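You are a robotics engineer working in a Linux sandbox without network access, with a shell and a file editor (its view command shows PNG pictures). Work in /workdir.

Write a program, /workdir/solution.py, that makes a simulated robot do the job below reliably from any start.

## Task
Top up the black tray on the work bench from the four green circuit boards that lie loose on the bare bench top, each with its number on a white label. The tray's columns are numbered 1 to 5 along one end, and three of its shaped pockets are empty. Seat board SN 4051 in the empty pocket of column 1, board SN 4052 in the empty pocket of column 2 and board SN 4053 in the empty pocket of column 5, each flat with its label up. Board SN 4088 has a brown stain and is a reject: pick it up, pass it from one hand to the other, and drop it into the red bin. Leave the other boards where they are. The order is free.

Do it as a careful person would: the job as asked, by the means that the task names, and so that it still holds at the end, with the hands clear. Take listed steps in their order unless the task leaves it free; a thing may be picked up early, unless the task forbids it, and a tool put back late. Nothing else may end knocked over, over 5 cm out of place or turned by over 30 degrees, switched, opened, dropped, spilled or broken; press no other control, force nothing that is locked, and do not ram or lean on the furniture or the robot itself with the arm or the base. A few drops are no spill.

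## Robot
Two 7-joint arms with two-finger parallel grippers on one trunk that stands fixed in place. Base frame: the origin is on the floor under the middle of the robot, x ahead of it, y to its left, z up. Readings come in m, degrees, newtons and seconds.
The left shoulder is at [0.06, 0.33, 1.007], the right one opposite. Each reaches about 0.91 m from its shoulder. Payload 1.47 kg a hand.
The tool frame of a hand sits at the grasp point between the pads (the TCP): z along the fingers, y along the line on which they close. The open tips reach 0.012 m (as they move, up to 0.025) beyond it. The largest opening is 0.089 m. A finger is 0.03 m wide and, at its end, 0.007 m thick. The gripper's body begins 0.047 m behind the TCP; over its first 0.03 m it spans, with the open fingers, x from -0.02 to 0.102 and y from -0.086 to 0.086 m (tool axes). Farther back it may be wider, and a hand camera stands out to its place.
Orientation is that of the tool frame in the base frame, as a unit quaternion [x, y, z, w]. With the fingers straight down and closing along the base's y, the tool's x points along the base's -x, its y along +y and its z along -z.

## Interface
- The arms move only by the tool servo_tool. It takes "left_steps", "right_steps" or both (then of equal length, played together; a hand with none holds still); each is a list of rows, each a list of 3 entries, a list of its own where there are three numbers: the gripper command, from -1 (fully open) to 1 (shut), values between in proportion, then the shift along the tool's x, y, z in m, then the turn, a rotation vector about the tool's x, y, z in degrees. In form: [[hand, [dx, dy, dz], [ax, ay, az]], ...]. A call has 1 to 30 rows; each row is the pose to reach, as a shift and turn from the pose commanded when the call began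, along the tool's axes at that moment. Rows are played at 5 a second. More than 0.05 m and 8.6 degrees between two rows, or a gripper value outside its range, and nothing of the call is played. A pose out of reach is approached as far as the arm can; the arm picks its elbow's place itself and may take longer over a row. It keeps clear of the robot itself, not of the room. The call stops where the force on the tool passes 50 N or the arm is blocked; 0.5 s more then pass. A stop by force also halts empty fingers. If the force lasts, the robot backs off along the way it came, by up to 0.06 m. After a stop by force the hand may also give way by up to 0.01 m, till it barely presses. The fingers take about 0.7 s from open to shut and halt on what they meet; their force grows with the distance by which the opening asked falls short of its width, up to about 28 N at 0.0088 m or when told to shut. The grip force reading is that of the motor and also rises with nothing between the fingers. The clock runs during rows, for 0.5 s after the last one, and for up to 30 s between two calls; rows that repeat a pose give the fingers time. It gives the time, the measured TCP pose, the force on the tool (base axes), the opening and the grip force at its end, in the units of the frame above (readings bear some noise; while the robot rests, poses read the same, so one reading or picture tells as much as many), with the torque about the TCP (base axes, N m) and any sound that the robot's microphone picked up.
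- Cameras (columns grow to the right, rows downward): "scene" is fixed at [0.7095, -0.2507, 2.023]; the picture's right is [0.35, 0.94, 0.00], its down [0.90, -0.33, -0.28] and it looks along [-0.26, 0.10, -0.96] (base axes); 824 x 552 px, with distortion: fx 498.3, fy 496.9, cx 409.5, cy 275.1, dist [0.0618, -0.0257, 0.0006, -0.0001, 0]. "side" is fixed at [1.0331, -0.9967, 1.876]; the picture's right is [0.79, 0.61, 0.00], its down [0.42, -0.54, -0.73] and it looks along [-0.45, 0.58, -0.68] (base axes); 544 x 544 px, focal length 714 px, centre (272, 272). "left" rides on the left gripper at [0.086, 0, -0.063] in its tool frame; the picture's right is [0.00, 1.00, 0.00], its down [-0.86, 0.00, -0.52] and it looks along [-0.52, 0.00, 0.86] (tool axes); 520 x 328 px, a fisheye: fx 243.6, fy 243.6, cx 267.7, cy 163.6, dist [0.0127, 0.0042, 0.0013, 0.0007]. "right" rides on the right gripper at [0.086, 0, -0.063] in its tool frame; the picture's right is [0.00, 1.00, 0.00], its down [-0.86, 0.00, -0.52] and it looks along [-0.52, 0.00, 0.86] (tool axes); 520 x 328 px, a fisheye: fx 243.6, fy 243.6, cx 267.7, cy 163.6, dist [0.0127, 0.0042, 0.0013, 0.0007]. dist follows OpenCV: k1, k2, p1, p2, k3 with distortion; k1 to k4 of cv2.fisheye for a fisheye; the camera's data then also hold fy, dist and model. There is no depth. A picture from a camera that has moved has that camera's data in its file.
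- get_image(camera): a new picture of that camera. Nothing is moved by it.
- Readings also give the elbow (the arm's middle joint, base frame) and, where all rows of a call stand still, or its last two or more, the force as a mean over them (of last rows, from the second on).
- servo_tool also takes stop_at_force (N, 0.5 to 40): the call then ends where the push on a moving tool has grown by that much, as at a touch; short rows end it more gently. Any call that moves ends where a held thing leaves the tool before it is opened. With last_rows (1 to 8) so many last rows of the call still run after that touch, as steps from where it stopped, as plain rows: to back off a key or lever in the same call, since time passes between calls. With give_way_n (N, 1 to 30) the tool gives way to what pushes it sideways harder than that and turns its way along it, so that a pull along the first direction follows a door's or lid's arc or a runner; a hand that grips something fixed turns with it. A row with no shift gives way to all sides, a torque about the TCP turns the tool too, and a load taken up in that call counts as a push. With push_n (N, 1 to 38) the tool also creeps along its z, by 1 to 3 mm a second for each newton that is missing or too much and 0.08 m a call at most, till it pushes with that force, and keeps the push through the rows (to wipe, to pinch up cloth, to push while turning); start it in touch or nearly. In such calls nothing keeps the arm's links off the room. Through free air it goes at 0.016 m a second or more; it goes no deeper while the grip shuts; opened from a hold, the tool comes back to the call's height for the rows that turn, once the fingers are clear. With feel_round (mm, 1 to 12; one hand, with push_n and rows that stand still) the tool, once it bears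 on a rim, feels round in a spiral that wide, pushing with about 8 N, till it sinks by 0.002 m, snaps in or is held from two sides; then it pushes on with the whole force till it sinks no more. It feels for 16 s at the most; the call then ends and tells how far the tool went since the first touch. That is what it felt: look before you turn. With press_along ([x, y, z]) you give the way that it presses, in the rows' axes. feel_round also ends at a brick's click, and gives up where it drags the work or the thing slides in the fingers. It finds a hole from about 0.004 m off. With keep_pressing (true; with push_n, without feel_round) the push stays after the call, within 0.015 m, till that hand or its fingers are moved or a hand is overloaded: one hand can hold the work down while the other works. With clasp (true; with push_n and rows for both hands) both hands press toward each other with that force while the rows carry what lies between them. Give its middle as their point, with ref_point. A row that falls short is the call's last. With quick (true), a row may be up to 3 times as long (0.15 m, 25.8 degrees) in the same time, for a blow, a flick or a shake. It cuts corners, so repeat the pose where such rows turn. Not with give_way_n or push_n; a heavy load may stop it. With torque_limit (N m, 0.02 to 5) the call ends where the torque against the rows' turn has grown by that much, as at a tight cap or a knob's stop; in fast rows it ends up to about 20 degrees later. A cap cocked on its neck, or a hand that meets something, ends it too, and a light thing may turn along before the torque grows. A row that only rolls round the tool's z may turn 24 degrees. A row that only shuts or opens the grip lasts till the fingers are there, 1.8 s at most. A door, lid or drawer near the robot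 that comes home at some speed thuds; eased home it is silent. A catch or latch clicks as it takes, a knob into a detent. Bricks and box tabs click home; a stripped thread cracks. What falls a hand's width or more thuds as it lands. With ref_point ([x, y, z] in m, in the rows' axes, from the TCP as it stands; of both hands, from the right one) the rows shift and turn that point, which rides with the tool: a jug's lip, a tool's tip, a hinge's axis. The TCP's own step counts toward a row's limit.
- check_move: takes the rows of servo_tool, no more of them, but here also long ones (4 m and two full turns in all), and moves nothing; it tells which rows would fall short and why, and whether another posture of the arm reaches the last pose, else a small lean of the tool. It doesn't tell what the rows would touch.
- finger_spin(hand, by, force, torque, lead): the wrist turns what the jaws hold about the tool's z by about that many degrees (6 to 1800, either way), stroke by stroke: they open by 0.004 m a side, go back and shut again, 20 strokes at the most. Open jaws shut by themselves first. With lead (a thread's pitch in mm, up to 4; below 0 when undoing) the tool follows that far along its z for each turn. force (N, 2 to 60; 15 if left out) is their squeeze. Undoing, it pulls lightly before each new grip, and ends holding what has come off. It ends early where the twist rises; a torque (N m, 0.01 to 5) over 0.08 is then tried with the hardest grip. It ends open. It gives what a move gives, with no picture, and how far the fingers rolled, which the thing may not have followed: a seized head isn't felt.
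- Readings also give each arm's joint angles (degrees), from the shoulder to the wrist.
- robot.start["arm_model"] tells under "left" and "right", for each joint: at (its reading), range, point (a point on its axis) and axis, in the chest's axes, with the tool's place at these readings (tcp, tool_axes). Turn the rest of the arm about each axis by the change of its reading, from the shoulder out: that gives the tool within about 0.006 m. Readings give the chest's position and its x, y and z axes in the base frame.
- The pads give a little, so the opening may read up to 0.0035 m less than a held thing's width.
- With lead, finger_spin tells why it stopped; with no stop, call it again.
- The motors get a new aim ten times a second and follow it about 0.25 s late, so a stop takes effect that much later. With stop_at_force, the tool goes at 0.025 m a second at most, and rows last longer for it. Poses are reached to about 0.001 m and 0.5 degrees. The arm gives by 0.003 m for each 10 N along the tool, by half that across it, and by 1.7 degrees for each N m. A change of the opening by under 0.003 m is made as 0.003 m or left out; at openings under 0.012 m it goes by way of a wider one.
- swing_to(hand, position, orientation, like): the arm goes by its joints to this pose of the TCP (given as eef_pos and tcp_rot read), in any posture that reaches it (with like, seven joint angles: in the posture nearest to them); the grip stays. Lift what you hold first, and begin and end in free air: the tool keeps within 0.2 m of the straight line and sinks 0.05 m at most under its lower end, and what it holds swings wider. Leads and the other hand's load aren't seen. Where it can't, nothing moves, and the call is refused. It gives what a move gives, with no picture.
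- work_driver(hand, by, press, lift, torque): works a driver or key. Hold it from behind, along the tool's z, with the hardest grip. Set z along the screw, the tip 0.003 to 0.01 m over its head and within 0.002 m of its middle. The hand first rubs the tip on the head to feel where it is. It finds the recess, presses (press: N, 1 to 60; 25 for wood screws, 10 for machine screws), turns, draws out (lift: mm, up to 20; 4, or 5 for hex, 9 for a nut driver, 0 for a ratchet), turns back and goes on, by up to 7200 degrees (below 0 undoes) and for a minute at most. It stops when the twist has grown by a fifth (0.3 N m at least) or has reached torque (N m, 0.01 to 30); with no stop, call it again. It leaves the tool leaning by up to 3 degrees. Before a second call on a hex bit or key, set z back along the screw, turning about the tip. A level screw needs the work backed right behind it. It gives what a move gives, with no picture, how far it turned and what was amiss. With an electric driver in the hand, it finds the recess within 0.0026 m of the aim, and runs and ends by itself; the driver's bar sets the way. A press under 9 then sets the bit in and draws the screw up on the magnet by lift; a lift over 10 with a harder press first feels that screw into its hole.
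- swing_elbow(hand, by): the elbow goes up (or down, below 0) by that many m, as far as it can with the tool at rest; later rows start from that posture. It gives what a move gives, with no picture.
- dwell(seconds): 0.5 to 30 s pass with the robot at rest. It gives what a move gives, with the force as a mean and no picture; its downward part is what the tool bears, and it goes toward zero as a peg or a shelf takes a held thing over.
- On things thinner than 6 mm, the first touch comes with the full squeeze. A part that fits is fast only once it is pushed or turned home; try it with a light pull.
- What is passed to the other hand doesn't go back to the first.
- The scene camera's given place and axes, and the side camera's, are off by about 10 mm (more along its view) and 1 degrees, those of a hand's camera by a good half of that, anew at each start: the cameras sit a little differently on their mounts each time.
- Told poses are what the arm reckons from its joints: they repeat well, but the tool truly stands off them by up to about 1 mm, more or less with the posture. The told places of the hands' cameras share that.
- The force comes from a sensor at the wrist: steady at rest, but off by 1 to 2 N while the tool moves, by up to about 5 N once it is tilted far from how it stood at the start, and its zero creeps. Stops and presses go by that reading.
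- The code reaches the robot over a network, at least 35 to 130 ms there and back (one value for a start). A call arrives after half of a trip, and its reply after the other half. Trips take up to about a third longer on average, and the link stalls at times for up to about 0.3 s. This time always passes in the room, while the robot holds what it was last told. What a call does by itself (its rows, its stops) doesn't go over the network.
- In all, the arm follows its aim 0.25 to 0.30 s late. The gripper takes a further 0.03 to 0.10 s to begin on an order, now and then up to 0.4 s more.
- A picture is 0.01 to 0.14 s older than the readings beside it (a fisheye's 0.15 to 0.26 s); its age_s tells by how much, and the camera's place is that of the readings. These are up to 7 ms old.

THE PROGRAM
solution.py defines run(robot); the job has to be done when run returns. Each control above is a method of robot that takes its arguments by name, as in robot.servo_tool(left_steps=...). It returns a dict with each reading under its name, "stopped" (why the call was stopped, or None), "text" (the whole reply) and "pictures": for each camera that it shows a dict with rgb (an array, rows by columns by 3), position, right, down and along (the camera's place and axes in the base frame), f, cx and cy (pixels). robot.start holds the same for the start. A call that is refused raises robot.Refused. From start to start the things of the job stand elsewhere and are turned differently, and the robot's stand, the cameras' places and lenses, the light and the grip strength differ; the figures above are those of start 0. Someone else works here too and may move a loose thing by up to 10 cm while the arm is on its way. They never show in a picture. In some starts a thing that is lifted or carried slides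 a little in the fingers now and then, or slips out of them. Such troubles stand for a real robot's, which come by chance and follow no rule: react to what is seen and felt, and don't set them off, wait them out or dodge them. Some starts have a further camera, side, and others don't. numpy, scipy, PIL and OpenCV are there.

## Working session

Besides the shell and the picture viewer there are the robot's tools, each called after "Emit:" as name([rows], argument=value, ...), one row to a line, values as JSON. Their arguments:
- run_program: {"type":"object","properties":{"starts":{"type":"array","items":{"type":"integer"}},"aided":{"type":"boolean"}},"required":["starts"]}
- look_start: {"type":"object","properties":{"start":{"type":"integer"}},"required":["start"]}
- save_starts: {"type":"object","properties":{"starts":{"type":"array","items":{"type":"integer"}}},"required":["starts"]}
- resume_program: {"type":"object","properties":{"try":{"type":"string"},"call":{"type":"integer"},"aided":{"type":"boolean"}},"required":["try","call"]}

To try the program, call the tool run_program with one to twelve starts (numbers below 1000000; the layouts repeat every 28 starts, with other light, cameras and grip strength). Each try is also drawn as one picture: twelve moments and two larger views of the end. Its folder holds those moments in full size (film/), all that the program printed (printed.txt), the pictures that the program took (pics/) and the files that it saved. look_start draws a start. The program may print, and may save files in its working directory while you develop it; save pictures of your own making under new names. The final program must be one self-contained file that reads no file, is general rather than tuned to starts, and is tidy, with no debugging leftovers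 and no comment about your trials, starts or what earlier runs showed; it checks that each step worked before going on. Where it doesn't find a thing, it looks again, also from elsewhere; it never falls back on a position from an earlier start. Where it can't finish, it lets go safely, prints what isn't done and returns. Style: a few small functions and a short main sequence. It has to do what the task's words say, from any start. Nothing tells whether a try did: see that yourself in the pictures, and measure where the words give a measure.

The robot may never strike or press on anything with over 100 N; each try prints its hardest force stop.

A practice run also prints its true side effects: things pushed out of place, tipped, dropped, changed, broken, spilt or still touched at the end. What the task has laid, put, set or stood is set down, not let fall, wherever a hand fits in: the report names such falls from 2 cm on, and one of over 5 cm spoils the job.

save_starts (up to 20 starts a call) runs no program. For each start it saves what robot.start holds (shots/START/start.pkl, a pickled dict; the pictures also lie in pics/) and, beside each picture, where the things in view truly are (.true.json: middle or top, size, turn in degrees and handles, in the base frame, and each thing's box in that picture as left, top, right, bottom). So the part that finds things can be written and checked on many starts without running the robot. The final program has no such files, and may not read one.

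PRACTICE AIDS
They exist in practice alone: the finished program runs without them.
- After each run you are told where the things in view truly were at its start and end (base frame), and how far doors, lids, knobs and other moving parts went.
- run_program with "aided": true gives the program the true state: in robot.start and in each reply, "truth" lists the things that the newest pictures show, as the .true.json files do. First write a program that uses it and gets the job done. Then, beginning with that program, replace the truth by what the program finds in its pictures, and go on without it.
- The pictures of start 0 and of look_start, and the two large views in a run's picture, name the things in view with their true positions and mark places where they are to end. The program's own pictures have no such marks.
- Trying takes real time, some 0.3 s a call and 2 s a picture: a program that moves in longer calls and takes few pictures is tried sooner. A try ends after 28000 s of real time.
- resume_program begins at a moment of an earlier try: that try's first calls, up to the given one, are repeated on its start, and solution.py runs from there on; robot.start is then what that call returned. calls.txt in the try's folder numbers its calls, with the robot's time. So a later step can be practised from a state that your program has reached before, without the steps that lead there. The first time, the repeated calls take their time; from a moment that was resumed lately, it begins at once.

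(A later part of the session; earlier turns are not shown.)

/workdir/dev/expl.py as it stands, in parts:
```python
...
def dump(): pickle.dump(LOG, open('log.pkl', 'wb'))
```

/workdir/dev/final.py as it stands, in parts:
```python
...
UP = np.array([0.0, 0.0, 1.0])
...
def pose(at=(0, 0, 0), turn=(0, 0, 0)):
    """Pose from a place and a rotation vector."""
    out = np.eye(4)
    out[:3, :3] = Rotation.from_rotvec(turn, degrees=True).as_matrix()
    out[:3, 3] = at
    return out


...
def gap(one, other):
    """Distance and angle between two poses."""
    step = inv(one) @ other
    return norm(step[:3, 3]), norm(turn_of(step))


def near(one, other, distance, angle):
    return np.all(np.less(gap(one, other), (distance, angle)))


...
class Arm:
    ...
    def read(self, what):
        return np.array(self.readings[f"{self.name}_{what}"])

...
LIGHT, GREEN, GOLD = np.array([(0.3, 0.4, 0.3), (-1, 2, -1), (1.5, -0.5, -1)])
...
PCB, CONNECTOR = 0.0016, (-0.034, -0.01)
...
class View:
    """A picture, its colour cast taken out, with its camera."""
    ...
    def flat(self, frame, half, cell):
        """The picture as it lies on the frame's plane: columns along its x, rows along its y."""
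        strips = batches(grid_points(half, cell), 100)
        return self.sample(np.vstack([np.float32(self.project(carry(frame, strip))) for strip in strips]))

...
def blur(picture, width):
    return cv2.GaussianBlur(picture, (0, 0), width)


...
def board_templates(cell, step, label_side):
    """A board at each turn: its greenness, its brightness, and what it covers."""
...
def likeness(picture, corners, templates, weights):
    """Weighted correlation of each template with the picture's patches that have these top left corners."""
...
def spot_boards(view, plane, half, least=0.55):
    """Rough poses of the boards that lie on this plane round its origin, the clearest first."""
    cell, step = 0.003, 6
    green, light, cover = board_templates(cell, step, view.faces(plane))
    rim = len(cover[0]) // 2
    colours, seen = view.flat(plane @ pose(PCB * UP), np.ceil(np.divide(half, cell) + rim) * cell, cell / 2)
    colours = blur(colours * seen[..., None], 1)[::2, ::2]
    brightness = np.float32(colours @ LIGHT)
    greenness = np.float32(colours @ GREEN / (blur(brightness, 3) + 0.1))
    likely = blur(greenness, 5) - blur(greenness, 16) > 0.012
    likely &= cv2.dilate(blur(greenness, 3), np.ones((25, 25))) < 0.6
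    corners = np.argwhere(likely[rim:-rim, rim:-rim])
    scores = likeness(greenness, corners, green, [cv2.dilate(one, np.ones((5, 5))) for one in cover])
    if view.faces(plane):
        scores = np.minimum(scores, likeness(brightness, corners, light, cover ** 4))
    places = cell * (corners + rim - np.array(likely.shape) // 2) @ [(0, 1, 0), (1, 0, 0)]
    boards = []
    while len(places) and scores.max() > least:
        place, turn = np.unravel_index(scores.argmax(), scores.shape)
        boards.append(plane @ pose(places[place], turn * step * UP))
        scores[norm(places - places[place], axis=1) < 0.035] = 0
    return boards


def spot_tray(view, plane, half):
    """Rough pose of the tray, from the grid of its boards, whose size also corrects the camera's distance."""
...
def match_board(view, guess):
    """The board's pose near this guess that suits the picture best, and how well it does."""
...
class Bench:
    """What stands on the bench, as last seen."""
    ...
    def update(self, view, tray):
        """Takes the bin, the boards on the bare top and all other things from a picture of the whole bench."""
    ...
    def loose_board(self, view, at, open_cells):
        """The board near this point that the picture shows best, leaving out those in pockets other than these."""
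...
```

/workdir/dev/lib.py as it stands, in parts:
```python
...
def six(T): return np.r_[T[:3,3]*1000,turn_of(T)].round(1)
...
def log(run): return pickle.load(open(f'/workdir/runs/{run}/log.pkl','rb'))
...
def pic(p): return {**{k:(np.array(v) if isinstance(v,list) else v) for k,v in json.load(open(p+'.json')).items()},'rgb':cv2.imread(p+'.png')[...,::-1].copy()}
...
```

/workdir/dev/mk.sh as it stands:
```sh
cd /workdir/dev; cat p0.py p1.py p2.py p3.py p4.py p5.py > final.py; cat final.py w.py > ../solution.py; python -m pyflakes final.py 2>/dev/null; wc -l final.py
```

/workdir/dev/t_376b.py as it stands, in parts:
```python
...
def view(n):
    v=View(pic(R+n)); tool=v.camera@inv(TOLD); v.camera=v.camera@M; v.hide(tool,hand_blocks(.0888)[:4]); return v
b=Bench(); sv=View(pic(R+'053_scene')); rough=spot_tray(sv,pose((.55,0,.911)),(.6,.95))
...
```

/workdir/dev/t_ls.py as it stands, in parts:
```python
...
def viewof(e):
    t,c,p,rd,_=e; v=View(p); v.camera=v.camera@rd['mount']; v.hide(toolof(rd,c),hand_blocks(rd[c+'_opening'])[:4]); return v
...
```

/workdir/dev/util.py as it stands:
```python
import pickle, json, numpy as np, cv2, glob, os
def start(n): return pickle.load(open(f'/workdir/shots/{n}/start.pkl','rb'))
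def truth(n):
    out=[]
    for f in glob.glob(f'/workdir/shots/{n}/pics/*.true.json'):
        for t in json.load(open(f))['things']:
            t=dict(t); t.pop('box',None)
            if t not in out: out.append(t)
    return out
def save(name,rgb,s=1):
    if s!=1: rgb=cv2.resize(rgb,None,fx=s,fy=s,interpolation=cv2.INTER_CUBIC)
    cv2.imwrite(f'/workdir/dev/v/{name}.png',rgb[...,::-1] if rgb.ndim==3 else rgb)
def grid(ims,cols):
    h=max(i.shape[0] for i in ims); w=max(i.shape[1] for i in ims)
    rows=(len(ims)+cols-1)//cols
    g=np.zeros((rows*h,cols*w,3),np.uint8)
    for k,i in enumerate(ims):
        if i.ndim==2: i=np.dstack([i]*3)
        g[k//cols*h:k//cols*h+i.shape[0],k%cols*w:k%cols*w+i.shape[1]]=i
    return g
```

```bash
cd /workdir/dev && cat > t_ds.py <<'E'
from t_ls import *
import glob,os
def dataset(pattern=('015','016','020','022','023','027','030')):
    for run in sorted(os.path.basename(os.path.dirname(p)) for p in glob.glob('/workdir/runs/*/log.pkl')):
        if run[:3] not in pattern: continue
        E=open(f'/workdir/runs/{run}/events.txt').read().split('\n'); L=log(run)
        for k,l in enumerate(E):
            if ' loose ' not in l or ' look ' not in E[k-1]: continue
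            i=int(E[k-1].split()[2]); a,r=l.split('loose')[1].split(']',1)
            at=np.array(re.findall(r'-?\d+\.',a),float)/1000
            r=np.array(re.findall(r'-?\d+\.\d*',r),float)
            yield run,i,L[i],at,(pose(r[:3]/1000,r[3:]) if len(r) else None)
def maps(v,plane):
    cell=.003; green, light, cover = board_templates(cell, 6, True); rim = len(cover[0]) // 2
    colours, seen = v.flat(plane @ pose(PCB * UP), np.array([10+rim]*2) * cell, cell / 2)
    colours = blur(colours * seen[..., None], 1)[::2, ::2]
    br = np.float32(colours @ LIGHT); gr = np.float32(colours @ GREEN / (blur(br, 3) + 0.1))
    c=np.array(br.shape)//2; cs=np.array([c-rim+(i,j) for i in range(-4,5) for j in range(-4,5)])
    mid=np.abs(cs-(c-rim)).max(1)<=1
    hp=lambda x,s: x-blur(x,s)
    out=[likeness(gr,cs,green,[cv2.dilate(o,np.ones((5,5))) for o in cover]),likeness(br,cs,light,cover**4)]
    for s in (3,5):
        T=np.array([l-blur(l*c_,s)/np.maximum(blur(c_,s),.01) for l,c_ in zip(light,cover)])
        out+= [likeness(hp(br,s),cs,T,cover**4)]
    out+=[likeness(br/(blur(br,8)+.1),cs,light,cover**4)]
    return [(o[mid][:,0].max(),o[:,5:-4].max(),np.minimum(o,out[0])[:,5:-4].max()) for o in out]
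if __name__=='__main__':
    rows=[];names=[]
    for run,i,e,at,B in dataset():
        if B is None or B[2,2]<0: continue
        rows.append(maps(viewof(e),B)); names.append((run,i))
    rows=np.array(rows); pickle.dump((rows,names),open('ds.pkl','wb')); print(rows.shape)
    for k,n in enumerate(('g','l','hp3','hp5','div8')): print(n,'true',np.percentile(rows[:,k,0],[0,1,5,25,50]).round(2),'wrong turn',np.percentile(rows[:,k,1],[50,95,100]).round(2),'min with g',np.percentile(rows[:,k,2],[50,95,100]).round(2))
    import t_376b as t
    for n in ('065_right','090_right','393_right','412_right'):
        v=t.view(n); print(n,np.round(maps(v,match_board(v,t.true)[0]),2)[:,0])
E
time python t_ds.py
```

```text
(497, 5, 3)
g true [0.52 0.64 0.75 0.81 0.84] wrong turn [0.57 0.59 0.62] min with g [0.57 0.59 0.62]
l true [0.57 0.63 0.72 0.81 0.84] wrong turn [0.7  0.76 0.8 ] min with g [0.48 0.55 0.58]
hp3 true [0.23 0.42 0.5  0.57 0.63] wrong turn [0.33 0.38 0.48] min with g [0.33 0.36 0.38]
hp5 true [0.22 0.5  0.58 0.66 0.71] wrong turn [0.41 0.47 0.56] min with g [0.36 0.4  0.46]
div8 true [0.38 0.59 0.68 0.79 0.82] wrong turn [0.62 0.67 0.75] min with g [0.44 0.5  0.58]
065_right [0.86 0.35 0.61 0.7  0.73]
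090_right [0.84 0.48 0.43 0.53 0.68]
393_right [0.85 0.27 0.58 0.67 0.7 ]
412_right [0.84 0.24 0.56 0.65 0.68]
real	0m27.654s
user	0m49.765s
sys	0m1.609s
```

```bash
cd /workdir/dev && mkdir -p old9 && cp p?.py final.py old9/ && python - <<'E'
s=open('p3.py').read()
old="""        scores = np.minimum(scores, likeness(brightness, corners, light, cover ** 4))
"""
new="""        scores = likeness(brightness, corners, light, cover ** 4).clip(scores - 0.2, scores)
"""
assert old in s
s=s.replace(old,new)
old='''    """Rough poses of the boards that lie on this plane round its origin, the clearest first."""
'''
new='''    """Rough poses of the boards that lie on this plane round its origin, the clearest first.

    A board is known by its green pattern; its brightness, which glare and shade upset, has only a limited say."""
'''
assert old in s
open('p3.py','w').write(s.replace(old,new))
E
cat > t_cmp.py <<'E'
import os; os.environ['OMP_NUM_THREADS']=os.environ['OPENBLAS_NUM_THREADS']='1'
from t_ds import *
import lib; cv2.setNumThreads(1)
new=lib.spot_boards; ns={}; exec(open('old9/final.py').read(),ns); old=ns['spot_boards']
half=int(sys.argv[1]); b=Bench(); b.pockets={'4051':(1,1),'4052':(1,2),'4053':(0,5)}; n=0
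for k,(run,i,e,at,B) in enumerate(dataset()):
    if k%2!=half or (B is not None and k%6>1): continue
    v=viewof(e); b.tray=e[3]['tray']; n+=1
    lib.spot_boards=new; N=b.loose_board(v,at,[])
    if (N is None)==(B is None) and (N is None or near(N,B,.008,8)): continue
    lib.spot_boards=old; O=b.loose_board(v,at,[])
    if (N is None)==(O is None) and (N is None or near(N,O,.008,8)): continue
    print(run,i,'old',O if O is None else six(O),'new',N if N is None else (six(N),round(match_board(v,N)[1],2)),flush=True)
print(n,'compared')
E
(timeout 560 python t_cmp.py 0 > c0.txt 2>&1 &) ; timeout 560 python t_cmp.py 1 > c1.txt 2>&1; sleep 15; cat c0.txt c1.txt
```

```text
136 compared
022_start311 52 old None new (array([488.9, 199.8, 880.8,   0.4,  -1.9, -62.9]), np.float64(0.83))
137 compared
```

```bash
cd /workdir/dev && cat > t_cmp2.py <<'E'
import os; os.environ['OMP_NUM_THREADS']=os.environ['OPENBLAS_NUM_THREADS']='1'
from lib import *
import lib,sys; cv2.setNumThreads(1)
new=lib.spot_boards; ns={}; exec(open('old9/final.py').read(),ns); old=ns['spot_boards']
files=[f for f in sorted(glob.glob('/workdir/runs/03[234]*/pics/*_scene.png')+glob.glob('/workdir/runs/02[237]*/pics/*_scene.png')) if '000_' not in f][int(sys.argv[1])::2]
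def go(f,fn):
    lib.spot_boards=fn; v=View(pic(f[:-4])); b=Bench()
    try: t=spot_tray(v,pose((.55,0,.911)),(.6,.95)); b.update(v,t)
    except Trouble as e: return None,[]
    return t,b.boards
n=0
for f in files:
    (t0,b0),(t1,b1)=go(f,old),go(f,new); n+=1
    if t0 is None or t1 is None: print(f,t0 is None,t1 is None); continue
    lost=[six(x)[[0,1,5]] for x in b0 if not any(near(x,y,.01,13) for y in b1)]; more=[six(x)[[0,1,5]] for x in b1 if not any(near(x,y,.01,13) for y in b0)]
    if lost or more or not near(t0,t1,.003,.6): print(f[14:],np.round(gap(t0,t1),3),'lost',lost,'more',more,flush=True)
print(n,'of',len(files))
E
(timeout 540 python t_cmp2.py 0 > c0.txt 2>&1 &) ; timeout 540 python t_cmp2.py 1 > c1.txt 2>&1; sleep 15; cat c0.txt c1.txt | cut -c1-200 | tail -40; python t_376b.py | grep -v '^   '
```

```text
74 of 74
74 of 74
gauge 0.9791666666666666 tray [ 667.4 -147.8  912.2    0.6   -1.3 -179.6] [array([535.5, 280.3, 881.2,   0. ,   0. , -89.6]), array([418.5, 273.5, 881.2,  -0. ,  -0. , -95.6]), array([432.4, 441.6, 881.2,   0. ,   0. , -23.6]), array([ 714.1, -396.5,  881.2,    0. ,    0. ,  -71.6])]
065_right [ 695.8 -404.7  880.4    1.1   -0.7   49.9]
069_right [ 695.5 -404.9  879.8    1.1    0.1   50. ]
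090_right [ 696.6 -404.9  882.4   -1.4   -0.5   50.2]
393_right [ 695.9 -404.8  881.2   -0.2   -1.    50. ]
412_right [ 695.2 -405.3  881.4    0.5    1.8   50. ]
615_right [ 696.3 -405.2  878.7    2.1    0.6   50.1]
```

```bash
cd /workdir && sh dev/mk.sh && cp dev/final.py solution.py && diff dev/old9/final.py solution.py; awk 'length>120' solution.py | wc -l; sed -n 44,60p runs/033_start376/calls.txt
```

```text
1279 final.py
572c572,574
<     """Rough poses of the boards that lie on this plane round its origin, the clearest first."""
---
>     """Rough poses of the boards that lie on this plane round its origin, the clearest first.
> 
>     A board is known by its green pattern; its brightness, which glare and shade upset, has only a limited say."""
585c587
<         scores = np.minimum(scores, likeness(brightness, corners, light, cover ** 4))
---
>         scores = likeness(brightness, corners, light, cover ** 4).clip(scores - 0.2, scores)
0
44 86.0 s servo_tool
45 86.0 s check_move
46 89.0 s servo_tool
47 90.0 s servo_tool
48 90.0 s get_image
49 92.8 s check_move
50 95.5 s servo_tool
51 95.6 s get_image
52 97.3 s check_move
53 98.2 s servo_tool
54 98.3 s get_image
55 100.2 s check_move
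56 102.4 s servo_tool
57 106.3 s servo_tool
58 106.4 s get_image
59 107.9 s servo_tool
60 108.0 s check_move
```

Emit:
resume_program(try="033_start376", call=40)

```text
start 376: the program ran to its end; ended at 600 s after 299 calls; force stops 0; side effects: none; picture: runs/035_start376/film.png
truly, at the start (base frame, m): circuit board middle [0.436, 0.446, 0.887], turned 68.0 degrees; rework bin middle [0.497, -0.44, 0.91], turned 1.0 degrees; circuit board middle [0.537, 0.282, 0.887], turned 0.0 degrees; station tray pocket B1 top [0.61, 0.001, 0.911], turned -90.0 degrees; circuit board middle [0.422, 0.276, 0.887], turned -4.0 degrees; station tray pocket B2 top [0.61, -0.073, 0.911], turned -90.0 degrees; circuit board middle [0.725, -0.469, 0.887], turned 123.0 degrees; station tray pocket A5 top [0.498, -0.293, 0.911], turned -90.0 degrees; circuit board middle [0.498, -0.219, 0.918], turned -90.0 degrees; circuit board middle [0.498, -0.146, 0.918], turned -91.0 degrees; circuit board middle [0.498, -0.072, 0.918], turned -91.0 degrees; circuit board middle [0.498, 0.001, 0.918], turned -90.0 degrees; circuit board middle [0.61, -0.219, 0.918], turned -90.0 degrees; circuit board middle [0.61, -0.147, 0.918], turned -90.0 degrees; circuit board middle [0.61, -0.293, 0.918], turned -89.0 degrees; tester power switch middle [0.697, 0.21, 0.966], turned to 0.0 degrees (shut 0.0, open 90.0)
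truly, at the end (base frame, m): circuit board middle [0.471, -0.438, 0.891], turned -77.0 degrees; rework bin middle [0.496, -0.44, 0.91], turned 1.0 degrees; circuit board middle [0.61, 0.001, 0.918], turned -90.0 degrees; station tray pocket B1 top [0.61, 0.001, 0.911], turned -90.0 degrees; circuit board middle [0.611, -0.073, 0.918], turned -90.0 degrees; station tray pocket B2 top [0.61, -0.073, 0.911], turned -90.0 degrees; circuit board middle [0.499, -0.294, 0.918], turned -90.0 degrees; station tray pocket A5 top [0.498, -0.293, 0.911], turned -90.0 degrees
truly, parts that move: tester power switch turns from 0 (shut) to 90 (open) degrees: 0 at the start, 0 to 0 on the way, 0 at the end; green start button slides from 0 (shut) to 4 (open) mm: -0 at the start, -0 to -0 on the way, -0 at the end; white near button slides from 0 (shut) to 4 (open) mm: -0 at the start, -0 to -0 on the way, -0 at the end; black far button slides from 0 (shut) to 4 (open) mm: -0 at the start, -0 to -0 on the way, -0 at the end; red stop button slides from 0 (shut) to 7 (open) mm: 0 at the start, 0 to 0 on the way, 0 at the end; drive switch turns from 0 (shut) to 90 (open) degrees: 0 at the start, 0 to 0 on the way, 0 at the end; clamp switch turns from 0 (shut) to 90 (open) degrees: 0 at the start, 0 to 0 on the way, 0 at the end; tester lid turns from 0 (shut) to 100 (open) degrees: 100 at the start, 100 to 100 on the way, 100 at the end
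Setback: the board slipped out of the right hand
Setback: the board slipped out of the left hand
Setback: the board slipped out of the left hand
```

Emit:
run_program(starts=[387,388,389,390,391,392,393,394,395,396,397,398])

```text
start 387: the program ran to its end; ended at 383 s after 212 calls; force stops 0; side effects: none; picture: runs/036_start387/film.png
truly, at the start (base frame, m): circuit board middle [0.47, 0.4, 0.887], turned 122.0 degrees; rework bin middle [0.515, -0.405, 0.91], turned 177.0 degrees; circuit board middle [0.644, 0.266, 0.887], turned -169.0 degrees; station tray pocket B1 top [0.66, 0.071, 0.911], turned -90.0 degrees; circuit board middle [0.54, 0.22, 0.887], turned -110.0 degrees; station tray pocket B2 top [0.66, -0.003, 0.911], turned -90.0 degrees; circuit board middle [0.796, -0.408, 0.887], turned 24.0 degrees; station tray pocket A5 top [0.548, -0.223, 0.911], turned -90.0 degrees; circuit board middle [0.548, -0.149, 0.918], turned -90.0 degrees; circuit board middle [0.548, -0.076, 0.918], turned -91.0 degrees; circuit board middle [0.548, 0.071, 0.918], turned -90.0 degrees; circuit board middle [0.548, -0.002, 0.918], turned -91.0 degrees; circuit board middle [0.66, -0.149, 0.918], turned -90.0 degrees; circuit board middle [0.66, -0.223, 0.918], turned -89.0 degrees; circuit board middle [0.66, -0.077, 0.918], turned -90.0 degrees
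truly, at the end (base frame, m): circuit board middle [0.488, -0.395, 0.891], turned -101.0 degrees; rework bin middle [0.515, -0.405, 0.91], turned 177.0 degrees; circuit board middle [0.662, 0.07, 0.918], turned -90.0 degrees; station tray pocket B1 top [0.66, 0.071, 0.911], turned -90.0 degrees; circuit board middle [0.66, -0.002, 0.918], turned -90.0 degrees; station tray pocket B2 top [0.66, -0.003, 0.911], turned -90.0 degrees; circuit board middle [0.548, -0.223, 0.918], turned -90.0 degrees; station tray pocket A5 top [0.548, -0.223, 0.911], turned -90.0 degrees
truly, parts that move: green start button slides from 0 (shut) to 4 (open) mm: -0 at the start, -0 to -0 on the way, -0 at the end; white near button slides from 0 (shut) to 4 (open) mm: -0 at the start, -0 to -0 on the way, -0 at the end; black far button slides from 0 (shut) to 4 (open) mm: -0 at the start, -0 to -0 on the way, -0 at the end; drive switch turns from 0 (shut) to 90 (open) degrees: 0 at the start, 0 to 0 on the way, 0 at the end; clamp switch turns from 0 (shut) to 90 (open) degrees: 0 at the start, 0 to 0 on the way, 0 at the end; red stop button slides from 0 (shut) to 7 (open) mm: 0 at the start, 0 to 0 on the way, 0 at the end; tester power switch turns from 0 (shut) to 90 (open) degrees: 0 at the start, 0 to 0 on the way, 0 at the end; test probes slides from 0 (shut) to 3 (open) mm: -0 at the start, -0 to -0 on the way, -0 at the end

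start 388: the program ran to its end; ended at 351 s after 211 calls; force stops 0; side effects: none; picture: runs/036_start388/film.png
truly, at the start (base frame, m): circuit board middle [0.446, 0.47, 0.887], turned 122.0 degrees; rework bin middle [0.445, -0.403, 0.91], turned 24.0 degrees; circuit board middle [0.574, 0.373, 0.887], turned 124.0 degrees; station tray pocket B1 top [0.61, 0.096, 0.914], turned -90.0 degrees; circuit board middle [0.514, 0.214, 0.887], turned 99.0 degrees; station tray pocket B2 top [0.61, 0.023, 0.913], turned -90.0 degrees; circuit board middle [0.739, -0.427, 0.887], turned 110.0 degrees; station tray pocket A5 top [0.498, -0.198, 0.911], turned -90.0 degrees; circuit board middle [0.498, 0.096, 0.92], turned -90.0 degrees; circuit board middle [0.498, -0.124, 0.919], turned -90.0 degrees; circuit board middle [0.498, -0.05, 0.919], turned -91.0 degrees; circuit board middle [0.498, 0.023, 0.92], turned -91.0 degrees; circuit board middle [0.61, -0.123, 0.919], turned -90.0 degrees; circuit board middle [0.61, -0.051, 0.919], turned -90.0 degrees; circuit board middle [0.61, -0.197, 0.918], turned -89.0 degrees; tester power switch middle [0.697, 0.21, 0.966], turned to 0.0 degrees (shut 0.0, open 90.0)
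truly, at the end (base frame, m): circuit board middle [0.426, -0.407, 0.891], turned -79.0 degrees; rework bin middle [0.444, -0.404, 0.91], turned 24.0 degrees; circuit board middle [0.61, 0.095, 0.92], turned -90.0 degrees; station tray pocket B1 top [0.61, 0.096, 0.914], turned -90.0 degrees; circuit board middle [0.609, 0.025, 0.92], turned -90.0 degrees; station tray pocket B2 top [0.61, 0.023, 0.913], turned -90.0 degrees; circuit board middle [0.496, -0.199, 0.918], turned -89.0 degrees; station tray pocket A5 top [0.498, -0.198, 0.911], turned -90.0 degrees
truly, parts that move: tester power switch turns from 0 (shut) to 90 (open) degrees: 0 at the start, 0 to 0 on the way, 0 at the end; white near button slides from 0 (shut) to 4 (open) mm: -0 at the start, -0 to -0 on the way, -0 at the end; black far button slides from 0 (shut) to 4 (open) mm: -0 at the start, -0 to -0 on the way, -0 at the end; drive switch turns from 0 (shut) to 90 (open) degrees: 0 at the start, 0 to 0 on the way, 0 at the end; clamp switch turns from 0 (shut) to 90 (open) degrees: 0 at the start, 0 to 0 on the way, 0 at the end; red stop button slides from 0 (shut) to 7 (open) mm: 0 at the start, 0 to 0 on the way, 0 at the end; green start button slides from 0 (shut) to 4 (open) mm: -0 at the start, -0 to -0 on the way, -0 at the end; yellow read button slides from 0 (shut) to 4 (open) mm: -0 at the start, -0 to -0 on the way, -0 at the end

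start 389: the program ran to its end; ended at 492 s after 272 calls; force stops 0; side effects: none; picture: runs/036_start389/film.png
truly, at the start (base frame, m): circuit board middle [0.632, 0.438, 0.887], turned 11.0 degrees; rework bin middle [0.508, -0.486, 0.91], turned -171.0 degrees; circuit board middle [0.519, 0.171, 0.887], turned -128.0 degrees; station tray pocket B1 top [0.61, 0.041, 0.914], turned -90.0 degrees; circuit board middle [0.417, 0.172, 0.887], turned 1.0 degrees; station tray pocket B2 top [0.61, -0.033, 0.913], turned -90.0 degrees; circuit board middle [0.671, -0.523, 0.887], turned -83.0 degrees; station tray pocket A5 top [0.498, -0.253, 0.911], turned -90.0 degrees; circuit board middle [0.498, -0.179, 0.919], turned -90.0 degrees; circuit board middle [0.498, -0.106, 0.919], turned -91.0 degrees; circuit board middle [0.498, 0.041, 0.92], turned -90.0 degrees; circuit board middle [0.498, -0.033, 0.92], turned -91.0 degrees; circuit board middle [0.61, -0.179, 0.919], turned -90.0 degrees; circuit board middle [0.61, -0.253, 0.918], turned -89.0 degrees; circuit board middle [0.61, -0.107, 0.919], turned -90.0 degrees; tester power switch middle [0.697, 0.16, 0.966], turned to 0.0 degrees (shut 0.0, open 90.0)
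truly, at the end (base frame, m): circuit board middle [0.484, -0.482, 0.891], turned -64.0 degrees; rework bin middle [0.507, -0.486, 0.91], turned -171.0 degrees; circuit board middle [0.611, 0.04, 0.92], turned -91.0 degrees; station tray pocket B1 top [0.61, 0.041, 0.914], turned -90.0 degrees; circuit board middle [0.611, -0.033, 0.92], turned -90.0 degrees; station tray pocket B2 top [0.61, -0.033, 0.913], turned -90.0 degrees; circuit board middle [0.497, -0.253, 0.918], turned -90.0 degrees; station tray pocket A5 top [0.498, -0.253, 0.911], turned -90.0 degrees
truly, parts that move: tester power switch turns from 0 (shut) to 90 (open) degrees: 0 at the start, 0 to 0 on the way, 0 at the end; green start button slides from 0 (shut) to 4 (open) mm: -0 at the start, -0 to -0 on the way, -0 at the end; white near button slides from 0 (shut) to 4 (open) mm: -0 at the start, -0 to -0 on the way, -0 at the end; black far button slides from 0 (shut) to 4 (open) mm: -0 at the start, -0 to -0 on the way, -0 at the end; red stop button slides from 0 (shut) to 7 (open) mm: 0 at the start, 0 to 0 on the way, 0 at the end; drive switch turns from 0 (shut) to 90 (open) degrees: 0 at the start, 0 to 0 on the way, 0 at the end; clamp switch turns from 0 (shut) to 90 (open) degrees: 0 at the start, 0 to 0 on the way, 0 at the end; yellow read button slides from 0 (shut) to 4 (open) mm: -0 at the start, -0 to -0 on the way, -0 at the end
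Setback: the board is not where it was expected
Setback: the board slipped out of the left hand

start 390: the program ran to its end; ended at 325 s after 189 calls; force stops 0; side effects: none; picture: runs/036_start390/film.png
truly, at the start (base frame, m): circuit board middle [0.491, 0.499, 0.887], turned 31.0 degrees; rework bin middle [0.46, -0.399, 0.91], turned 180.0 degrees; circuit board middle [0.563, 0.287, 0.887], turned -167.0 degrees; station tray pocket B1 top [0.61, 0.048, 0.911], turned -90.0 degrees; circuit board middle [0.446, 0.276, 0.887], turned -41.0 degrees; station tray pocket B2 top [0.61, -0.026, 0.911], turned -90.0 degrees; circuit board middle [0.774, -0.467, 0.887], turned 101.0 degrees; station tray pocket A5 top [0.498, -0.246, 0.911], turned -90.0 degrees; circuit board middle [0.498, -0.172, 0.918], turned -90.0 degrees; circuit board middle [0.498, -0.099, 0.918], turned -91.0 degrees; circuit board middle [0.498, 0.048, 0.918], turned -90.0 degrees; circuit board middle [0.498, -0.025, 0.918], turned -91.0 degrees; circuit board middle [0.61, -0.172, 0.918], turned -90.0 degrees; circuit board middle [0.61, -0.1, 0.918], turned -90.0 degrees; circuit board middle [0.61, -0.246, 0.918], turned -89.0 degrees; tester power switch middle [0.697, 0.26, 0.966], turned to 0.0 degrees (shut 0.0, open 90.0)
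truly, at the end (base frame, m): circuit board middle [0.432, -0.401, 0.891], turned -88.0 degrees; rework bin middle [0.46, -0.399, 0.91], turned -180.0 degrees; circuit board middle [0.61, 0.049, 0.918], turned -90.0 degrees; station tray pocket B1 top [0.61, 0.048, 0.911], turned -90.0 degrees; circuit board middle [0.61, -0.026, 0.918], turned -90.0 degrees; station tray pocket B2 top [0.61, -0.026, 0.911], turned -90.0 degrees; circuit board middle [0.496, -0.247, 0.918], turned -90.0 degrees; station tray pocket A5 top [0.498, -0.246, 0.911], turned -90.0 degrees
truly, parts that move: tester power switch turns from 0 (shut) to 90 (open) degrees: 0 at the start, 0 to 0 on the way, 0 at the end; green start button slides from 0 (shut) to 4 (open) mm: -0 at the start, -0 to -0 on the way, -0 at the end; white near button slides from 0 (shut) to 4 (open) mm: -0 at the start, -0 to -0 on the way, -0 at the end; black far button slides from 0 (shut) to 4 (open) mm: -0 at the start, -0 to -0 on the way, -0 at the end; drive switch turns from 0 (shut) to 90 (open) degrees: 0 at the start, 0 to 0 on the way, 0 at the end; clamp switch turns from 0 (shut) to 90 (open) degrees: 0 at the start, 0 to 0 on the way, 0 at the end; red stop button slides from 0 (shut) to 7 (open) mm: 0 at the start, 0 to 0 on the way, 0 at the end; red air valve turns from 0 (shut) to 90 (open) degrees: 0 at the start, 0 to 0 on the way, 0 at the end

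start 391: the program ran to its end; ended at 469 s after 259 calls; force stops 0; side effects: none; picture: runs/036_start391/film.png
truly, at the start (base frame, m): circuit board middle [0.471, 0.398, 0.887], turned 115.0 degrees; rework bin middle [0.495, -0.458, 0.91], turned -177.0 degrees; circuit board middle [0.623, 0.242, 0.887], turned 161.0 degrees; station tray pocket B1 top [0.66, -0.017, 0.911], turned -90.0 degrees; circuit board middle [0.488, 0.27, 0.887], turned 15.0 degrees; station tray pocket B2 top [0.66, -0.091, 0.911], turned -90.0 degrees; circuit board middle [0.83, -0.504, 0.887], turned -104.0 degrees; station tray pocket A5 top [0.548, -0.311, 0.911], turned -90.0 degrees; circuit board middle [0.548, -0.164, 0.918], turned -91.0 degrees; circuit board middle [0.548, -0.09, 0.918], turned -91.0 degrees; circuit board middle [0.548, -0.237, 0.918], turned -90.0 degrees; circuit board middle [0.548, -0.017, 0.918], turned -90.0 degrees; circuit board middle [0.66, -0.165, 0.918], turned -90.0 degrees; circuit board middle [0.66, -0.237, 0.918], turned -90.0 degrees; circuit board middle [0.66, -0.311, 0.918], turned -89.0 degrees
truly, at the end (base frame, m): circuit board middle [0.466, -0.453, 0.891], turned -89.0 degrees; rework bin middle [0.495, -0.458, 0.91], turned -177.0 degrees; circuit board middle [0.66, -0.018, 0.918], turned -91.0 degrees; station tray pocket B1 top [0.66, -0.017, 0.911], turned -90.0 degrees; circuit board middle [0.661, -0.091, 0.918], turned -90.0 degrees; station tray pocket B2 top [0.66, -0.091, 0.911], turned -90.0 degrees; circuit board middle [0.549, -0.312, 0.918], turned -91.0 degrees; station tray pocket A5 top [0.548, -0.311, 0.911], turned -90.0 degrees
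truly, parts that move: green start button slides from 0 (shut) to 4 (open) mm: -0 at the start, -0 to -0 on the way, -0 at the end; white near button slides from 0 (shut) to 4 (open) mm: -0 at the start, -0 to -0 on the way, -0 at the end; black far button slides from 0 (shut) to 4 (open) mm: -0 at the start, -0 to -0 on the way, -0 at the end; drive switch turns from 0 (shut) to 90 (open) degrees: 0 at the start, 0 to 0 on the way, 0 at the end; clamp switch turns from 0 (shut) to 90 (open) degrees: 0 at the start, 0 to 0 on the way, 0 at the end; red stop button slides from 0 (shut) to 7 (open) mm: 0 at the start, 0 to 0 on the way, 0 at the end; tester power switch turns from 0 (shut) to 90 (open) degrees: 0 at the start, 0 to 0 on the way, 0 at the end; tester lid turns from 0 (shut) to 100 (open) degrees: 100 at the start, 100 to 100 on the way, 100 at the end
Setback: the board slipped out of the left hand

start 392: the program ran to its end; ended at 530 s after 292 calls; force stops 0; side effects: none; picture: runs/036_start392/film.png
truly, at the start (base frame, m): circuit board middle [0.469, 0.354, 0.887], turned 158.0 degrees; rework bin middle [0.46, -0.452, 0.91], turned 180.0 degrees; circuit board middle [0.533, 0.225, 0.887], turned -175.0 degrees; station tray pocket B1 top [0.61, -0.005, 0.911], turned -90.0 degrees; circuit board middle [0.43, 0.122, 0.887], turned 83.0 degrees; station tray pocket B2 top [0.61, -0.079, 0.911], turned -90.0 degrees; circuit board middle [0.742, -0.493, 0.887], turned -159.0 degrees; station tray pocket A5 top [0.498, -0.299, 0.911], turned -90.0 degrees; circuit board middle [0.498, -0.225, 0.918], turned -90.0 degrees; circuit board middle [0.498, -0.152, 0.918], turned -91.0 degrees; circuit board middle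 [0.498, -0.078, 0.918], turned -91.0 degrees; circuit board middle [0.498, -0.005, 0.918], turned -90.0 degrees; circuit board middle [0.61, -0.225, 0.918], turned -90.0 degrees; circuit board middle [0.61, -0.153, 0.918], turned -90.0 degrees; circuit board middle [0.61, -0.299, 0.918], turned -89.0 degrees; station tray middle [0.66, -0.152, 0.917], turned -90.0 degrees
truly, at the end (base frame, m): circuit board middle [0.431, -0.451, 0.891], turned -93.0 degrees; rework bin middle [0.46, -0.452, 0.91], turned 180.0 degrees; circuit board middle [0.61, -0.006, 0.918], turned -90.0 degrees; station tray pocket B1 top [0.61, -0.005, 0.911], turned -90.0 degrees; circuit board middle [0.609, -0.077, 0.918], turned -90.0 degrees; station tray pocket B2 top [0.61, -0.079, 0.911], turned -90.0 degrees; circuit board middle [0.498, -0.299, 0.918], turned -90.0 degrees; station tray pocket A5 top [0.498, -0.299, 0.911], turned -90.0 degrees
truly, parts that move: green start button slides from 0 (shut) to 4 (open) mm: -0 at the start, -0 to -0 on the way, -0 at the end; white near button slides from 0 (shut) to 4 (open) mm: -0 at the start, -0 to -0 on the way, -0 at the end; black far button slides from 0 (shut) to 4 (open) mm: -0 at the start, -0 to -0 on the way, -0 at the end; red stop button slides from 0 (shut) to 7 (open) mm: 0 at the start, 0 to 0 on the way, 0 at the end; drive switch turns from 0 (shut) to 90 (open) degrees: 0 at the start, 0 to 0 on the way, 0 at the end; clamp switch turns from 0 (shut) to 90 (open) degrees: 0 at the start, 0 to 0 on the way, 0 at the end; tester power switch turns from 0 (shut) to 90 (open) degrees: 0 at the start, 0 to 0 on the way, 0 at the end; red air valve turns from 0 (shut) to 90 (open) degrees: 0 at the start, 0 to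 0 on the way, 0 at the end
Setback: the board slipped out of the right hand
Setback: the board slipped out of the right hand

start 393: the program ran to its end; ended at 1317 s after 701 calls; force stops 0; side effects: cart board c3 tipped; picture: runs/036_start393/film.png
truly, at the start (base frame, m): circuit board middle [0.404, 0.585, 0.887], turned -14.0 degrees; rework bin middle [0.443, -0.363, 0.91], turned 91.0 degrees; circuit board middle [0.585, 0.224, 0.887], turned -157.0 degrees; station tray pocket B1 top [0.631, 0.087, 0.911], turned -90.0 degrees; circuit board middle [0.615, 0.356, 0.887], turned -34.0 degrees; station tray pocket B2 top [0.631, 0.013, 0.911], turned -90.0 degrees; circuit board middle [0.74, -0.466, 0.887], turned -95.0 degrees; station tray pocket A5 top [0.519, -0.207, 0.911], turned -90.0 degrees; circuit board middle [0.519, -0.133, 0.918], turned -90.0 degrees; circuit board middle [0.519, 0.087, 0.918], turned -90.0 degrees; circuit board middle [0.519, -0.06, 0.918], turned -91.0 degrees; circuit board middle [0.519, 0.014, 0.918], turned -91.0 degrees; circuit board middle [0.631, -0.133, 0.918], turned -90.0 degrees; circuit board middle [0.631, -0.207, 0.918], turned -89.0 degrees; circuit board middle [0.631, -0.061, 0.918], turned -90.0 degrees; tester power switch middle [0.697, 0.26, 0.966], turned to 0.0 degrees (shut 0.0, open 90.0)
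truly, at the end (base frame, m): circuit board middle [0.438, -0.352, 0.891], turned 26.0 degrees; rework bin middle [0.443, -0.363, 0.91], turned 91.0 degrees; circuit board middle [0.631, 0.087, 0.918], turned -90.0 degrees; station tray pocket B1 top [0.631, 0.087, 0.911], turned -90.0 degrees; circuit board middle [0.631, 0.013, 0.918], turned -89.0 degrees; station tray pocket B2 top [0.631, 0.013, 0.911], turned -90.0 degrees; circuit board middle [0.781, -0.273, 0.905], turned 95.0 degrees; station tray pocket A5 top [0.519, -0.207, 0.911], turned -90.0 degrees
truly, parts that move: tester power switch turns from 0 (shut) to 90 (open) degrees: 0 at the start, 0 to 0 on the way, 0 at the end; green start button slides from 0 (shut) to 4 (open) mm: -0 at the start, -0 to -0 on the way, -0 at the end; white near button slides from 0 (shut) to 4 (open) mm: -0 at the start, -0 to -0 on the way, -0 at the end; black far button slides from 0 (shut) to 4 (open) mm: -0 at the start, -0 to -0 on the way, -0 at the end; drive switch turns from 0 (shut) to 90 (open) degrees: 0 at the start, 0 to 0 on the way, 0 at the end; clamp switch turns from 0 (shut) to 90 (open) degrees: 0 at the start, 0 to 0 on the way, 0 at the end; red stop button slides from 0 (shut) to 7 (open) mm: 0 at the start, 0 to 0 on the way, 0 at the end; red air valve turns from 0 (shut) to 90 (open) degrees: 0 at the start, 0 to 0 on the way, 0 at the end
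Setback: the board slipped out of the right hand
Setback: the board slipped out of the left hand
Setback: the board slipped out of the left hand
Setback: the red bin is not in view
Not done: board SN 4053

start 394: the program ran to its end; ended at 367 s after 201 calls; force stops 0; side effects: none; picture: runs/036_start394/film.png
truly, at the start (base frame, m): circuit board middle [0.585, 0.378, 0.887], turned 35.0 degrees; rework bin middle [0.46, -0.395, 0.91], turned 180.0 degrees; circuit board middle [0.564, 0.246, 0.887], turned 156.0 degrees; station tray pocket B1 top [0.61, 0.052, 0.911], turned -90.0 degrees; circuit board middle [0.429, 0.388, 0.887], turned -29.0 degrees; station tray pocket B2 top [0.61, -0.022, 0.911], turned -90.0 degrees; circuit board middle [0.792, -0.492, 0.887], turned 144.0 degrees; station tray pocket A5 top [0.498, -0.242, 0.911], turned -90.0 degrees; circuit board middle [0.498, -0.168, 0.918], turned -90.0 degrees; circuit board middle [0.498, -0.095, 0.918], turned -91.0 degrees; circuit board middle [0.498, -0.021, 0.918], turned -91.0 degrees; circuit board middle [0.498, 0.052, 0.918], turned -90.0 degrees; circuit board middle [0.61, -0.168, 0.918], turned -90.0 degrees; circuit board middle [0.61, -0.096, 0.918], turned -90.0 degrees; circuit board middle [0.61, -0.242, 0.918], turned -89.0 degrees; station tray middle [0.66, -0.095, 0.917], turned -90.0 degrees
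truly, at the end (base frame, m): circuit board middle [0.43, -0.39, 0.891], turned -91.0 degrees; rework bin middle [0.46, -0.395, 0.91], turned 180.0 degrees; circuit board middle [0.61, 0.051, 0.918], turned -90.0 degrees; station tray pocket B1 top [0.61, 0.052, 0.911], turned -90.0 degrees; circuit board middle [0.609, -0.023, 0.918], turned -91.0 degrees; station tray pocket B2 top [0.61, -0.022, 0.911], turned -90.0 degrees; circuit board middle [0.499, -0.243, 0.918], turned -90.0 degrees; station tray pocket A5 top [0.498, -0.242, 0.911], turned -90.0 degrees
truly, parts that move: green start button slides from 0 (shut) to 4 (open) mm: -0 at the start, -0 to -0 on the way, -0 at the end; tester power switch turns from 0 (shut) to 90 (open) degrees: 0 at the start, 0 to 0 on the way, 0 at the end; white near button slides from 0 (shut) to 4 (open) mm: -0 at the start, -0 to -0 on the way, -0 at the end; black far button slides from 0 (shut) to 4 (open) mm: -0 at the start, -0 to -0 on the way, -0 at the end; drive switch turns from 0 (shut) to 90 (open) degrees: 0 at the start, 0 to 0 on the way, 0 at the end; clamp switch turns from 0 (shut) to 90 (open) degrees: 0 at the start, 0 to 0 on the way, 0 at the end; red stop button slides from 0 (shut) to 7 (open) mm: 0 at the start, 0 to 0 on the way, 0 at the end; red air valve turns from 0 (shut) to 90 (open) degrees: 0 at the start, 0 to 0 on the way, 0 at the end

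start 395: the program ran to its end; ended at 686 s after 383 calls; force stops 0; side effects: none; picture: runs/036_start395/film.png
truly, at the start (base frame, m): circuit board middle [0.486, 0.56, 0.887], turned 73.0 degrees; rework bin middle [0.46, -0.402, 0.91], turned -122.0 degrees; circuit board middle [0.577, 0.366, 0.887], turned 98.0 degrees; station tray pocket B1 top [0.61, 0.082, 0.911], turned -90.0 degrees; circuit board middle [0.586, 0.23, 0.887], turned -129.0 degrees; station tray pocket B2 top [0.61, 0.008, 0.911], turned -90.0 degrees; circuit board middle [0.669, -0.43, 0.887], turned 5.0 degrees; station tray pocket A5 top [0.498, -0.212, 0.911], turned -90.0 degrees; circuit board middle [0.498, -0.138, 0.918], turned -90.0 degrees; circuit board middle [0.498, 0.082, 0.918], turned -90.0 degrees; circuit board middle [0.498, -0.065, 0.918], turned -91.0 degrees; circuit board middle [0.498, 0.009, 0.918], turned -91.0 degrees; circuit board middle [0.61, -0.138, 0.918], turned -90.0 degrees; circuit board middle [0.61, -0.212, 0.918], turned -89.0 degrees; circuit board middle [0.61, -0.066, 0.918], turned -90.0 degrees; tester power switch middle [0.697, 0.21, 0.966], turned to 0.0 degrees (shut 0.0, open 90.0)
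truly, at the end (base frame, m): circuit board middle [0.45, -0.418, 0.891], turned -32.0 degrees; rework bin middle [0.46, -0.402, 0.91], turned -122.0 degrees; circuit board middle [0.61, 0.081, 0.918], turned -90.0 degrees; station tray pocket B1 top [0.61, 0.082, 0.911], turned -90.0 degrees; circuit board middle [0.61, 0.009, 0.918], turned -90.0 degrees; station tray pocket B2 top [0.61, 0.008, 0.911], turned -90.0 degrees; circuit board middle [0.497, -0.212, 0.918], turned -91.0 degrees; station tray pocket A5 top [0.498, -0.212, 0.911], turned -90.0 degrees
truly, parts that move: tester power switch turns from 0 (shut) to 90 (open) degrees: 0 at the start, 0 to 0 on the way, 0 at the end; white near button slides from 0 (shut) to 4 (open) mm: -0 at the start, -0 to -0 on the way, -0 at the end; drive switch turns from 0 (shut) to 90 (open) degrees: 0 at the start, 0 to 0 on the way, 0 at the end; black far button slides from 0 (shut) to 4 (open) mm: -0 at the start, -0 to -0 on the way, -0 at the end; clamp switch turns from 0 (shut) to 90 (open) degrees: 0 at the start, 0 to 0 on the way, 0 at the end; red stop button slides from 0 (shut) to 7 (open) mm: 0 at the start, 0 to 0 on the way, 0 at the end; green start button slides from 0 (shut) to 4 (open) mm: -0 at the start, -0 to -0 on the way, -0 at the end; tester lid turns from 0 (shut) to 100 (open) degrees: 100 at the start, 100 to 100 on the way, 100 at the end
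Setback: the board slipped out of the left hand
Setback: the board is not where it was expected
Setback: the board slipped out of the left hand
Setback: the board slipped out of the left hand
Setback: the board slipped out of the left hand

start 396: the program ran to its end; ended at 355 s after 198 calls; force stops 0; side effects: none; picture: runs/036_start396/film.png
truly, at the start (base frame, m): circuit board middle [0.59, 0.502, 0.887], turned 115.0 degrees; rework bin middle [0.51, -0.407, 0.91], turned 180.0 degrees; circuit board middle [0.618, 0.39, 0.887], turned -75.0 degrees; station tray pocket B1 top [0.66, 0.04, 0.911], turned -90.0 degrees; circuit board middle [0.569, 0.179, 0.887], turned -52.0 degrees; station tray pocket B2 top [0.66, -0.034, 0.911], turned -90.0 degrees; circuit board middle [0.704, -0.391, 0.887], turned 24.0 degrees; station tray pocket A5 top [0.548, -0.254, 0.911], turned -90.0 degrees; circuit board middle [0.548, -0.18, 0.918], turned -90.0 degrees; circuit board middle [0.548, -0.107, 0.918], turned -91.0 degrees; circuit board middle [0.548, -0.033, 0.918], turned -91.0 degrees; circuit board middle [0.548, 0.04, 0.918], turned -90.0 degrees; circuit board middle [0.66, -0.18, 0.918], turned -90.0 degrees; circuit board middle [0.66, -0.108, 0.918], turned -90.0 degrees; circuit board middle [0.66, -0.254, 0.918], turned -89.0 degrees; station tray middle [0.71, -0.107, 0.917], turned -90.0 degrees
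truly, at the end (base frame, m): circuit board middle [0.484, -0.406, 0.891], turned -84.0 degrees; rework bin middle [0.509, -0.407, 0.91], turned 180.0 degrees; circuit board middle [0.66, 0.039, 0.918], turned -90.0 degrees; station tray pocket B1 top [0.66, 0.04, 0.911], turned -90.0 degrees; circuit board middle [0.661, -0.034, 0.918], turned -90.0 degrees; station tray pocket B2 top [0.66, -0.034, 0.911], turned -90.0 degrees; circuit board middle [0.549, -0.255, 0.918], turned -89.0 degrees; station tray pocket A5 top [0.548, -0.254, 0.911], turned -90.0 degrees
truly, parts that move: white near button slides from 0 (shut) to 4 (open) mm: -0 at the start, -0 to -0 on the way, -0 at the end; black far button slides from 0 (shut) to 4 (open) mm: -0 at the start, -0 to -0 on the way, -0 at the end; drive switch turns from 0 (shut) to 90 (open) degrees: 0 at the start, 0 to 0 on the way, 0 at the end; clamp switch turns from 0 (shut) to 90 (open) degrees: 0 at the start, 0 to 0 on the way, 0 at the end; red stop button slides from 0 (shut) to 7 (open) mm: 0 at the start, 0 to 0 on the way, 0 at the end; green start button slides from 0 (shut) to 4 (open) mm: -0 at the start, -0 to -0 on the way, -0 at the end; tester power switch turns from 0 (shut) to 90 (open) degrees: 0 at the start, 0 to 0 on the way, 0 at the end; test probes slides from 0 (shut) to 3 (open) mm: -0 at the start, -0 to -0 on the way, -0 at the end

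start 397: the program ran to its end; ended at 412 s after 227 calls; force stops 0; side effects: none; picture: runs/036_start397/film.png
truly, at the start (base frame, m): circuit board middle [0.44, 0.235, 0.887], turned -170.0 degrees; rework bin middle [0.39, -0.448, 0.91], turned 14.0 degrees; circuit board middle [0.47, 0.356, 0.887], turned 84.0 degrees; station tray pocket B1 top [0.564, -0.002, 0.911], turned -89.0 degrees; circuit board middle [0.548, 0.167, 0.887], turned -49.0 degrees; station tray pocket B2 top [0.565, -0.075, 0.911], turned -89.0 degrees; circuit board middle [0.708, -0.459, 0.887], turned 35.0 degrees; station tray pocket A5 top [0.455, -0.297, 0.911], turned -89.0 degrees; circuit board middle [0.452, -0.003, 0.918], turned -89.0 degrees; circuit board middle [0.454, -0.223, 0.918], turned -89.0 degrees; circuit board middle [0.452, -0.076, 0.918], turned -90.0 degrees; circuit board middle [0.453, -0.15, 0.918], turned -90.0 degrees; tester power switch middle [0.647, 0.21, 0.966], turned to 0.0 degrees (shut 0.0, open 90.0); circuit board middle [0.566, -0.222, 0.918], turned -90.0 degrees; circuit board middle [0.567, -0.295, 0.918], turned -89.0 degrees; circuit board middle [0.566, -0.149, 0.918], turned -89.0 degrees
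truly, at the end (base frame, m): circuit board middle [0.363, -0.454, 0.891], turned -79.0 degrees; rework bin middle [0.39, -0.448, 0.91], turned 14.0 degrees; circuit board middle [0.565, -0.003, 0.918], turned -89.0 degrees; station tray pocket B1 top [0.564, -0.002, 0.911], turned -89.0 degrees; circuit board middle [0.566, -0.076, 0.918], turned -90.0 degrees; station tray pocket B2 top [0.565, -0.075, 0.911], turned -89.0 degrees; circuit board middle [0.456, -0.299, 0.918], turned -90.0 degrees; station tray pocket A5 top [0.455, -0.297, 0.911], turned -89.0 degrees; black far button middle [0.394, -0.63, 0.904], slid to -0.0 (shut 0.0, open 0.004); white near button middle [0.394, -0.58, 0.904], slid to -0.0 (shut 0.0, open 0.004); red stop button middle [0.405, -0.745, 0.918], slid to 0.0 (shut 0.0, open 0.007)
truly, parts that move: tester power switch turns from 0 (shut) to 90 (open) degrees: 0 at the start, 0 to 0 on the way, 0 at the end; green start button slides from 0 (shut) to 4 (open) mm: -0 at the start, -0 to -0 on the way, -0 at the end; white near button slides from 0 (shut) to 4 (open) mm: -0 at the start, -0 to -0 on the way, -0 at the end; black far button slides from 0 (shut) to 4 (open) mm: -0 at the start, -0 to -0 on the way, -0 at the end; red stop button slides from 0 (shut) to 7 (open) mm: 0 at the start, 0 to 0 on the way, 0 at the end; drive switch turns from 0 (shut) to 90 (open) degrees: 0 at the start, 0 to 0 on the way, 0 at the end; clamp switch turns from 0 (shut) to 90 (open) degrees: 0 at the start, 0 to 0 on the way, 0 at the end; test probes slides from 0 (shut) to 3 (open) mm: -0 at the start, -0 to -0 on the way, -0 at the end

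start 398: the program ran to its end; ended at 412 s after 231 calls; force stops 0; side effects: none; picture: runs/036_start398/film.png
truly, at the start (base frame, m): circuit board middle [0.44, 0.111, 0.887], turned 11.0 degrees; rework bin middle [0.46, -0.485, 0.91], turned 180.0 degrees; circuit board middle [0.536, 0.264, 0.887], turned -96.0 degrees; station tray pocket B1 top [0.61, -0.038, 0.911], turned -90.0 degrees; circuit board middle [0.584, 0.164, 0.887], turned 138.0 degrees; station tray pocket B2 top [0.61, -0.112, 0.911], turned -90.0 degrees; circuit board middle [0.685, -0.571, 0.887], turned 167.0 degrees; station tray pocket A5 top [0.498, -0.332, 0.911], turned -90.0 degrees; circuit board middle [0.498, -0.258, 0.918], turned -90.0 degrees; circuit board middle [0.498, -0.185, 0.918], turned -91.0 degrees; circuit board middle [0.498, -0.038, 0.918], turned -90.0 degrees; circuit board middle [0.498, -0.111, 0.918], turned -91.0 degrees; circuit board middle [0.61, -0.258, 0.918], turned -90.0 degrees; circuit board middle [0.61, -0.186, 0.918], turned -90.0 degrees
truly, at the end (base frame, m): circuit board middle [0.438, -0.486, 0.891], turned -83.0 degrees; rework bin middle [0.459, -0.485, 0.91], turned 180.0 degrees; circuit board middle [0.611, -0.037, 0.918], turned -90.0 degrees; station tray pocket B1 top [0.61, -0.038, 0.911], turned -90.0 degrees; circuit board middle [0.61, -0.111, 0.918], turned -90.0 degrees; station tray pocket B2 top [0.61, -0.112, 0.911], turned -90.0 degrees; circuit board middle [0.499, -0.333, 0.918], turned -90.0 degrees; station tray pocket A5 top [0.498, -0.332, 0.911], turned -90.0 degrees
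truly, parts that move: green start button slides from 0 (shut) to 4 (open) mm: -0 at the start, -0 to -0 on the way, -0 at the end; tester power switch turns from 0 (shut) to 90 (open) degrees: 0 at the start, 0 to 0 on the way, 0 at the end; white near button slides from 0 (shut) to 4 (open) mm: -0 at the start, -0 to -0 on the way, -0 at the end; black far button slides from 0 (shut) to 4 (open) mm: -0 at the start, -0 to -0 on the way, -0 at the end; drive switch turns from 0 (shut) to 90 (open) degrees: 0 at the start, 0 to 0 on the way, 0 at the end; clamp switch turns from 0 (shut) to 90 (open) degrees: 0 at the start, 0 to 0 on the way, 0 at the end; red stop button slides from 0 (shut) to 7 (open) mm: 0 at the start, 0 to 0 on the way, 0 at the end; test probes slides from 0 (shut) to 3 (open) mm: -0 at the start, -0 to -0 on the way, -0 at the end
Setback: the board slipped out of the left hand
```

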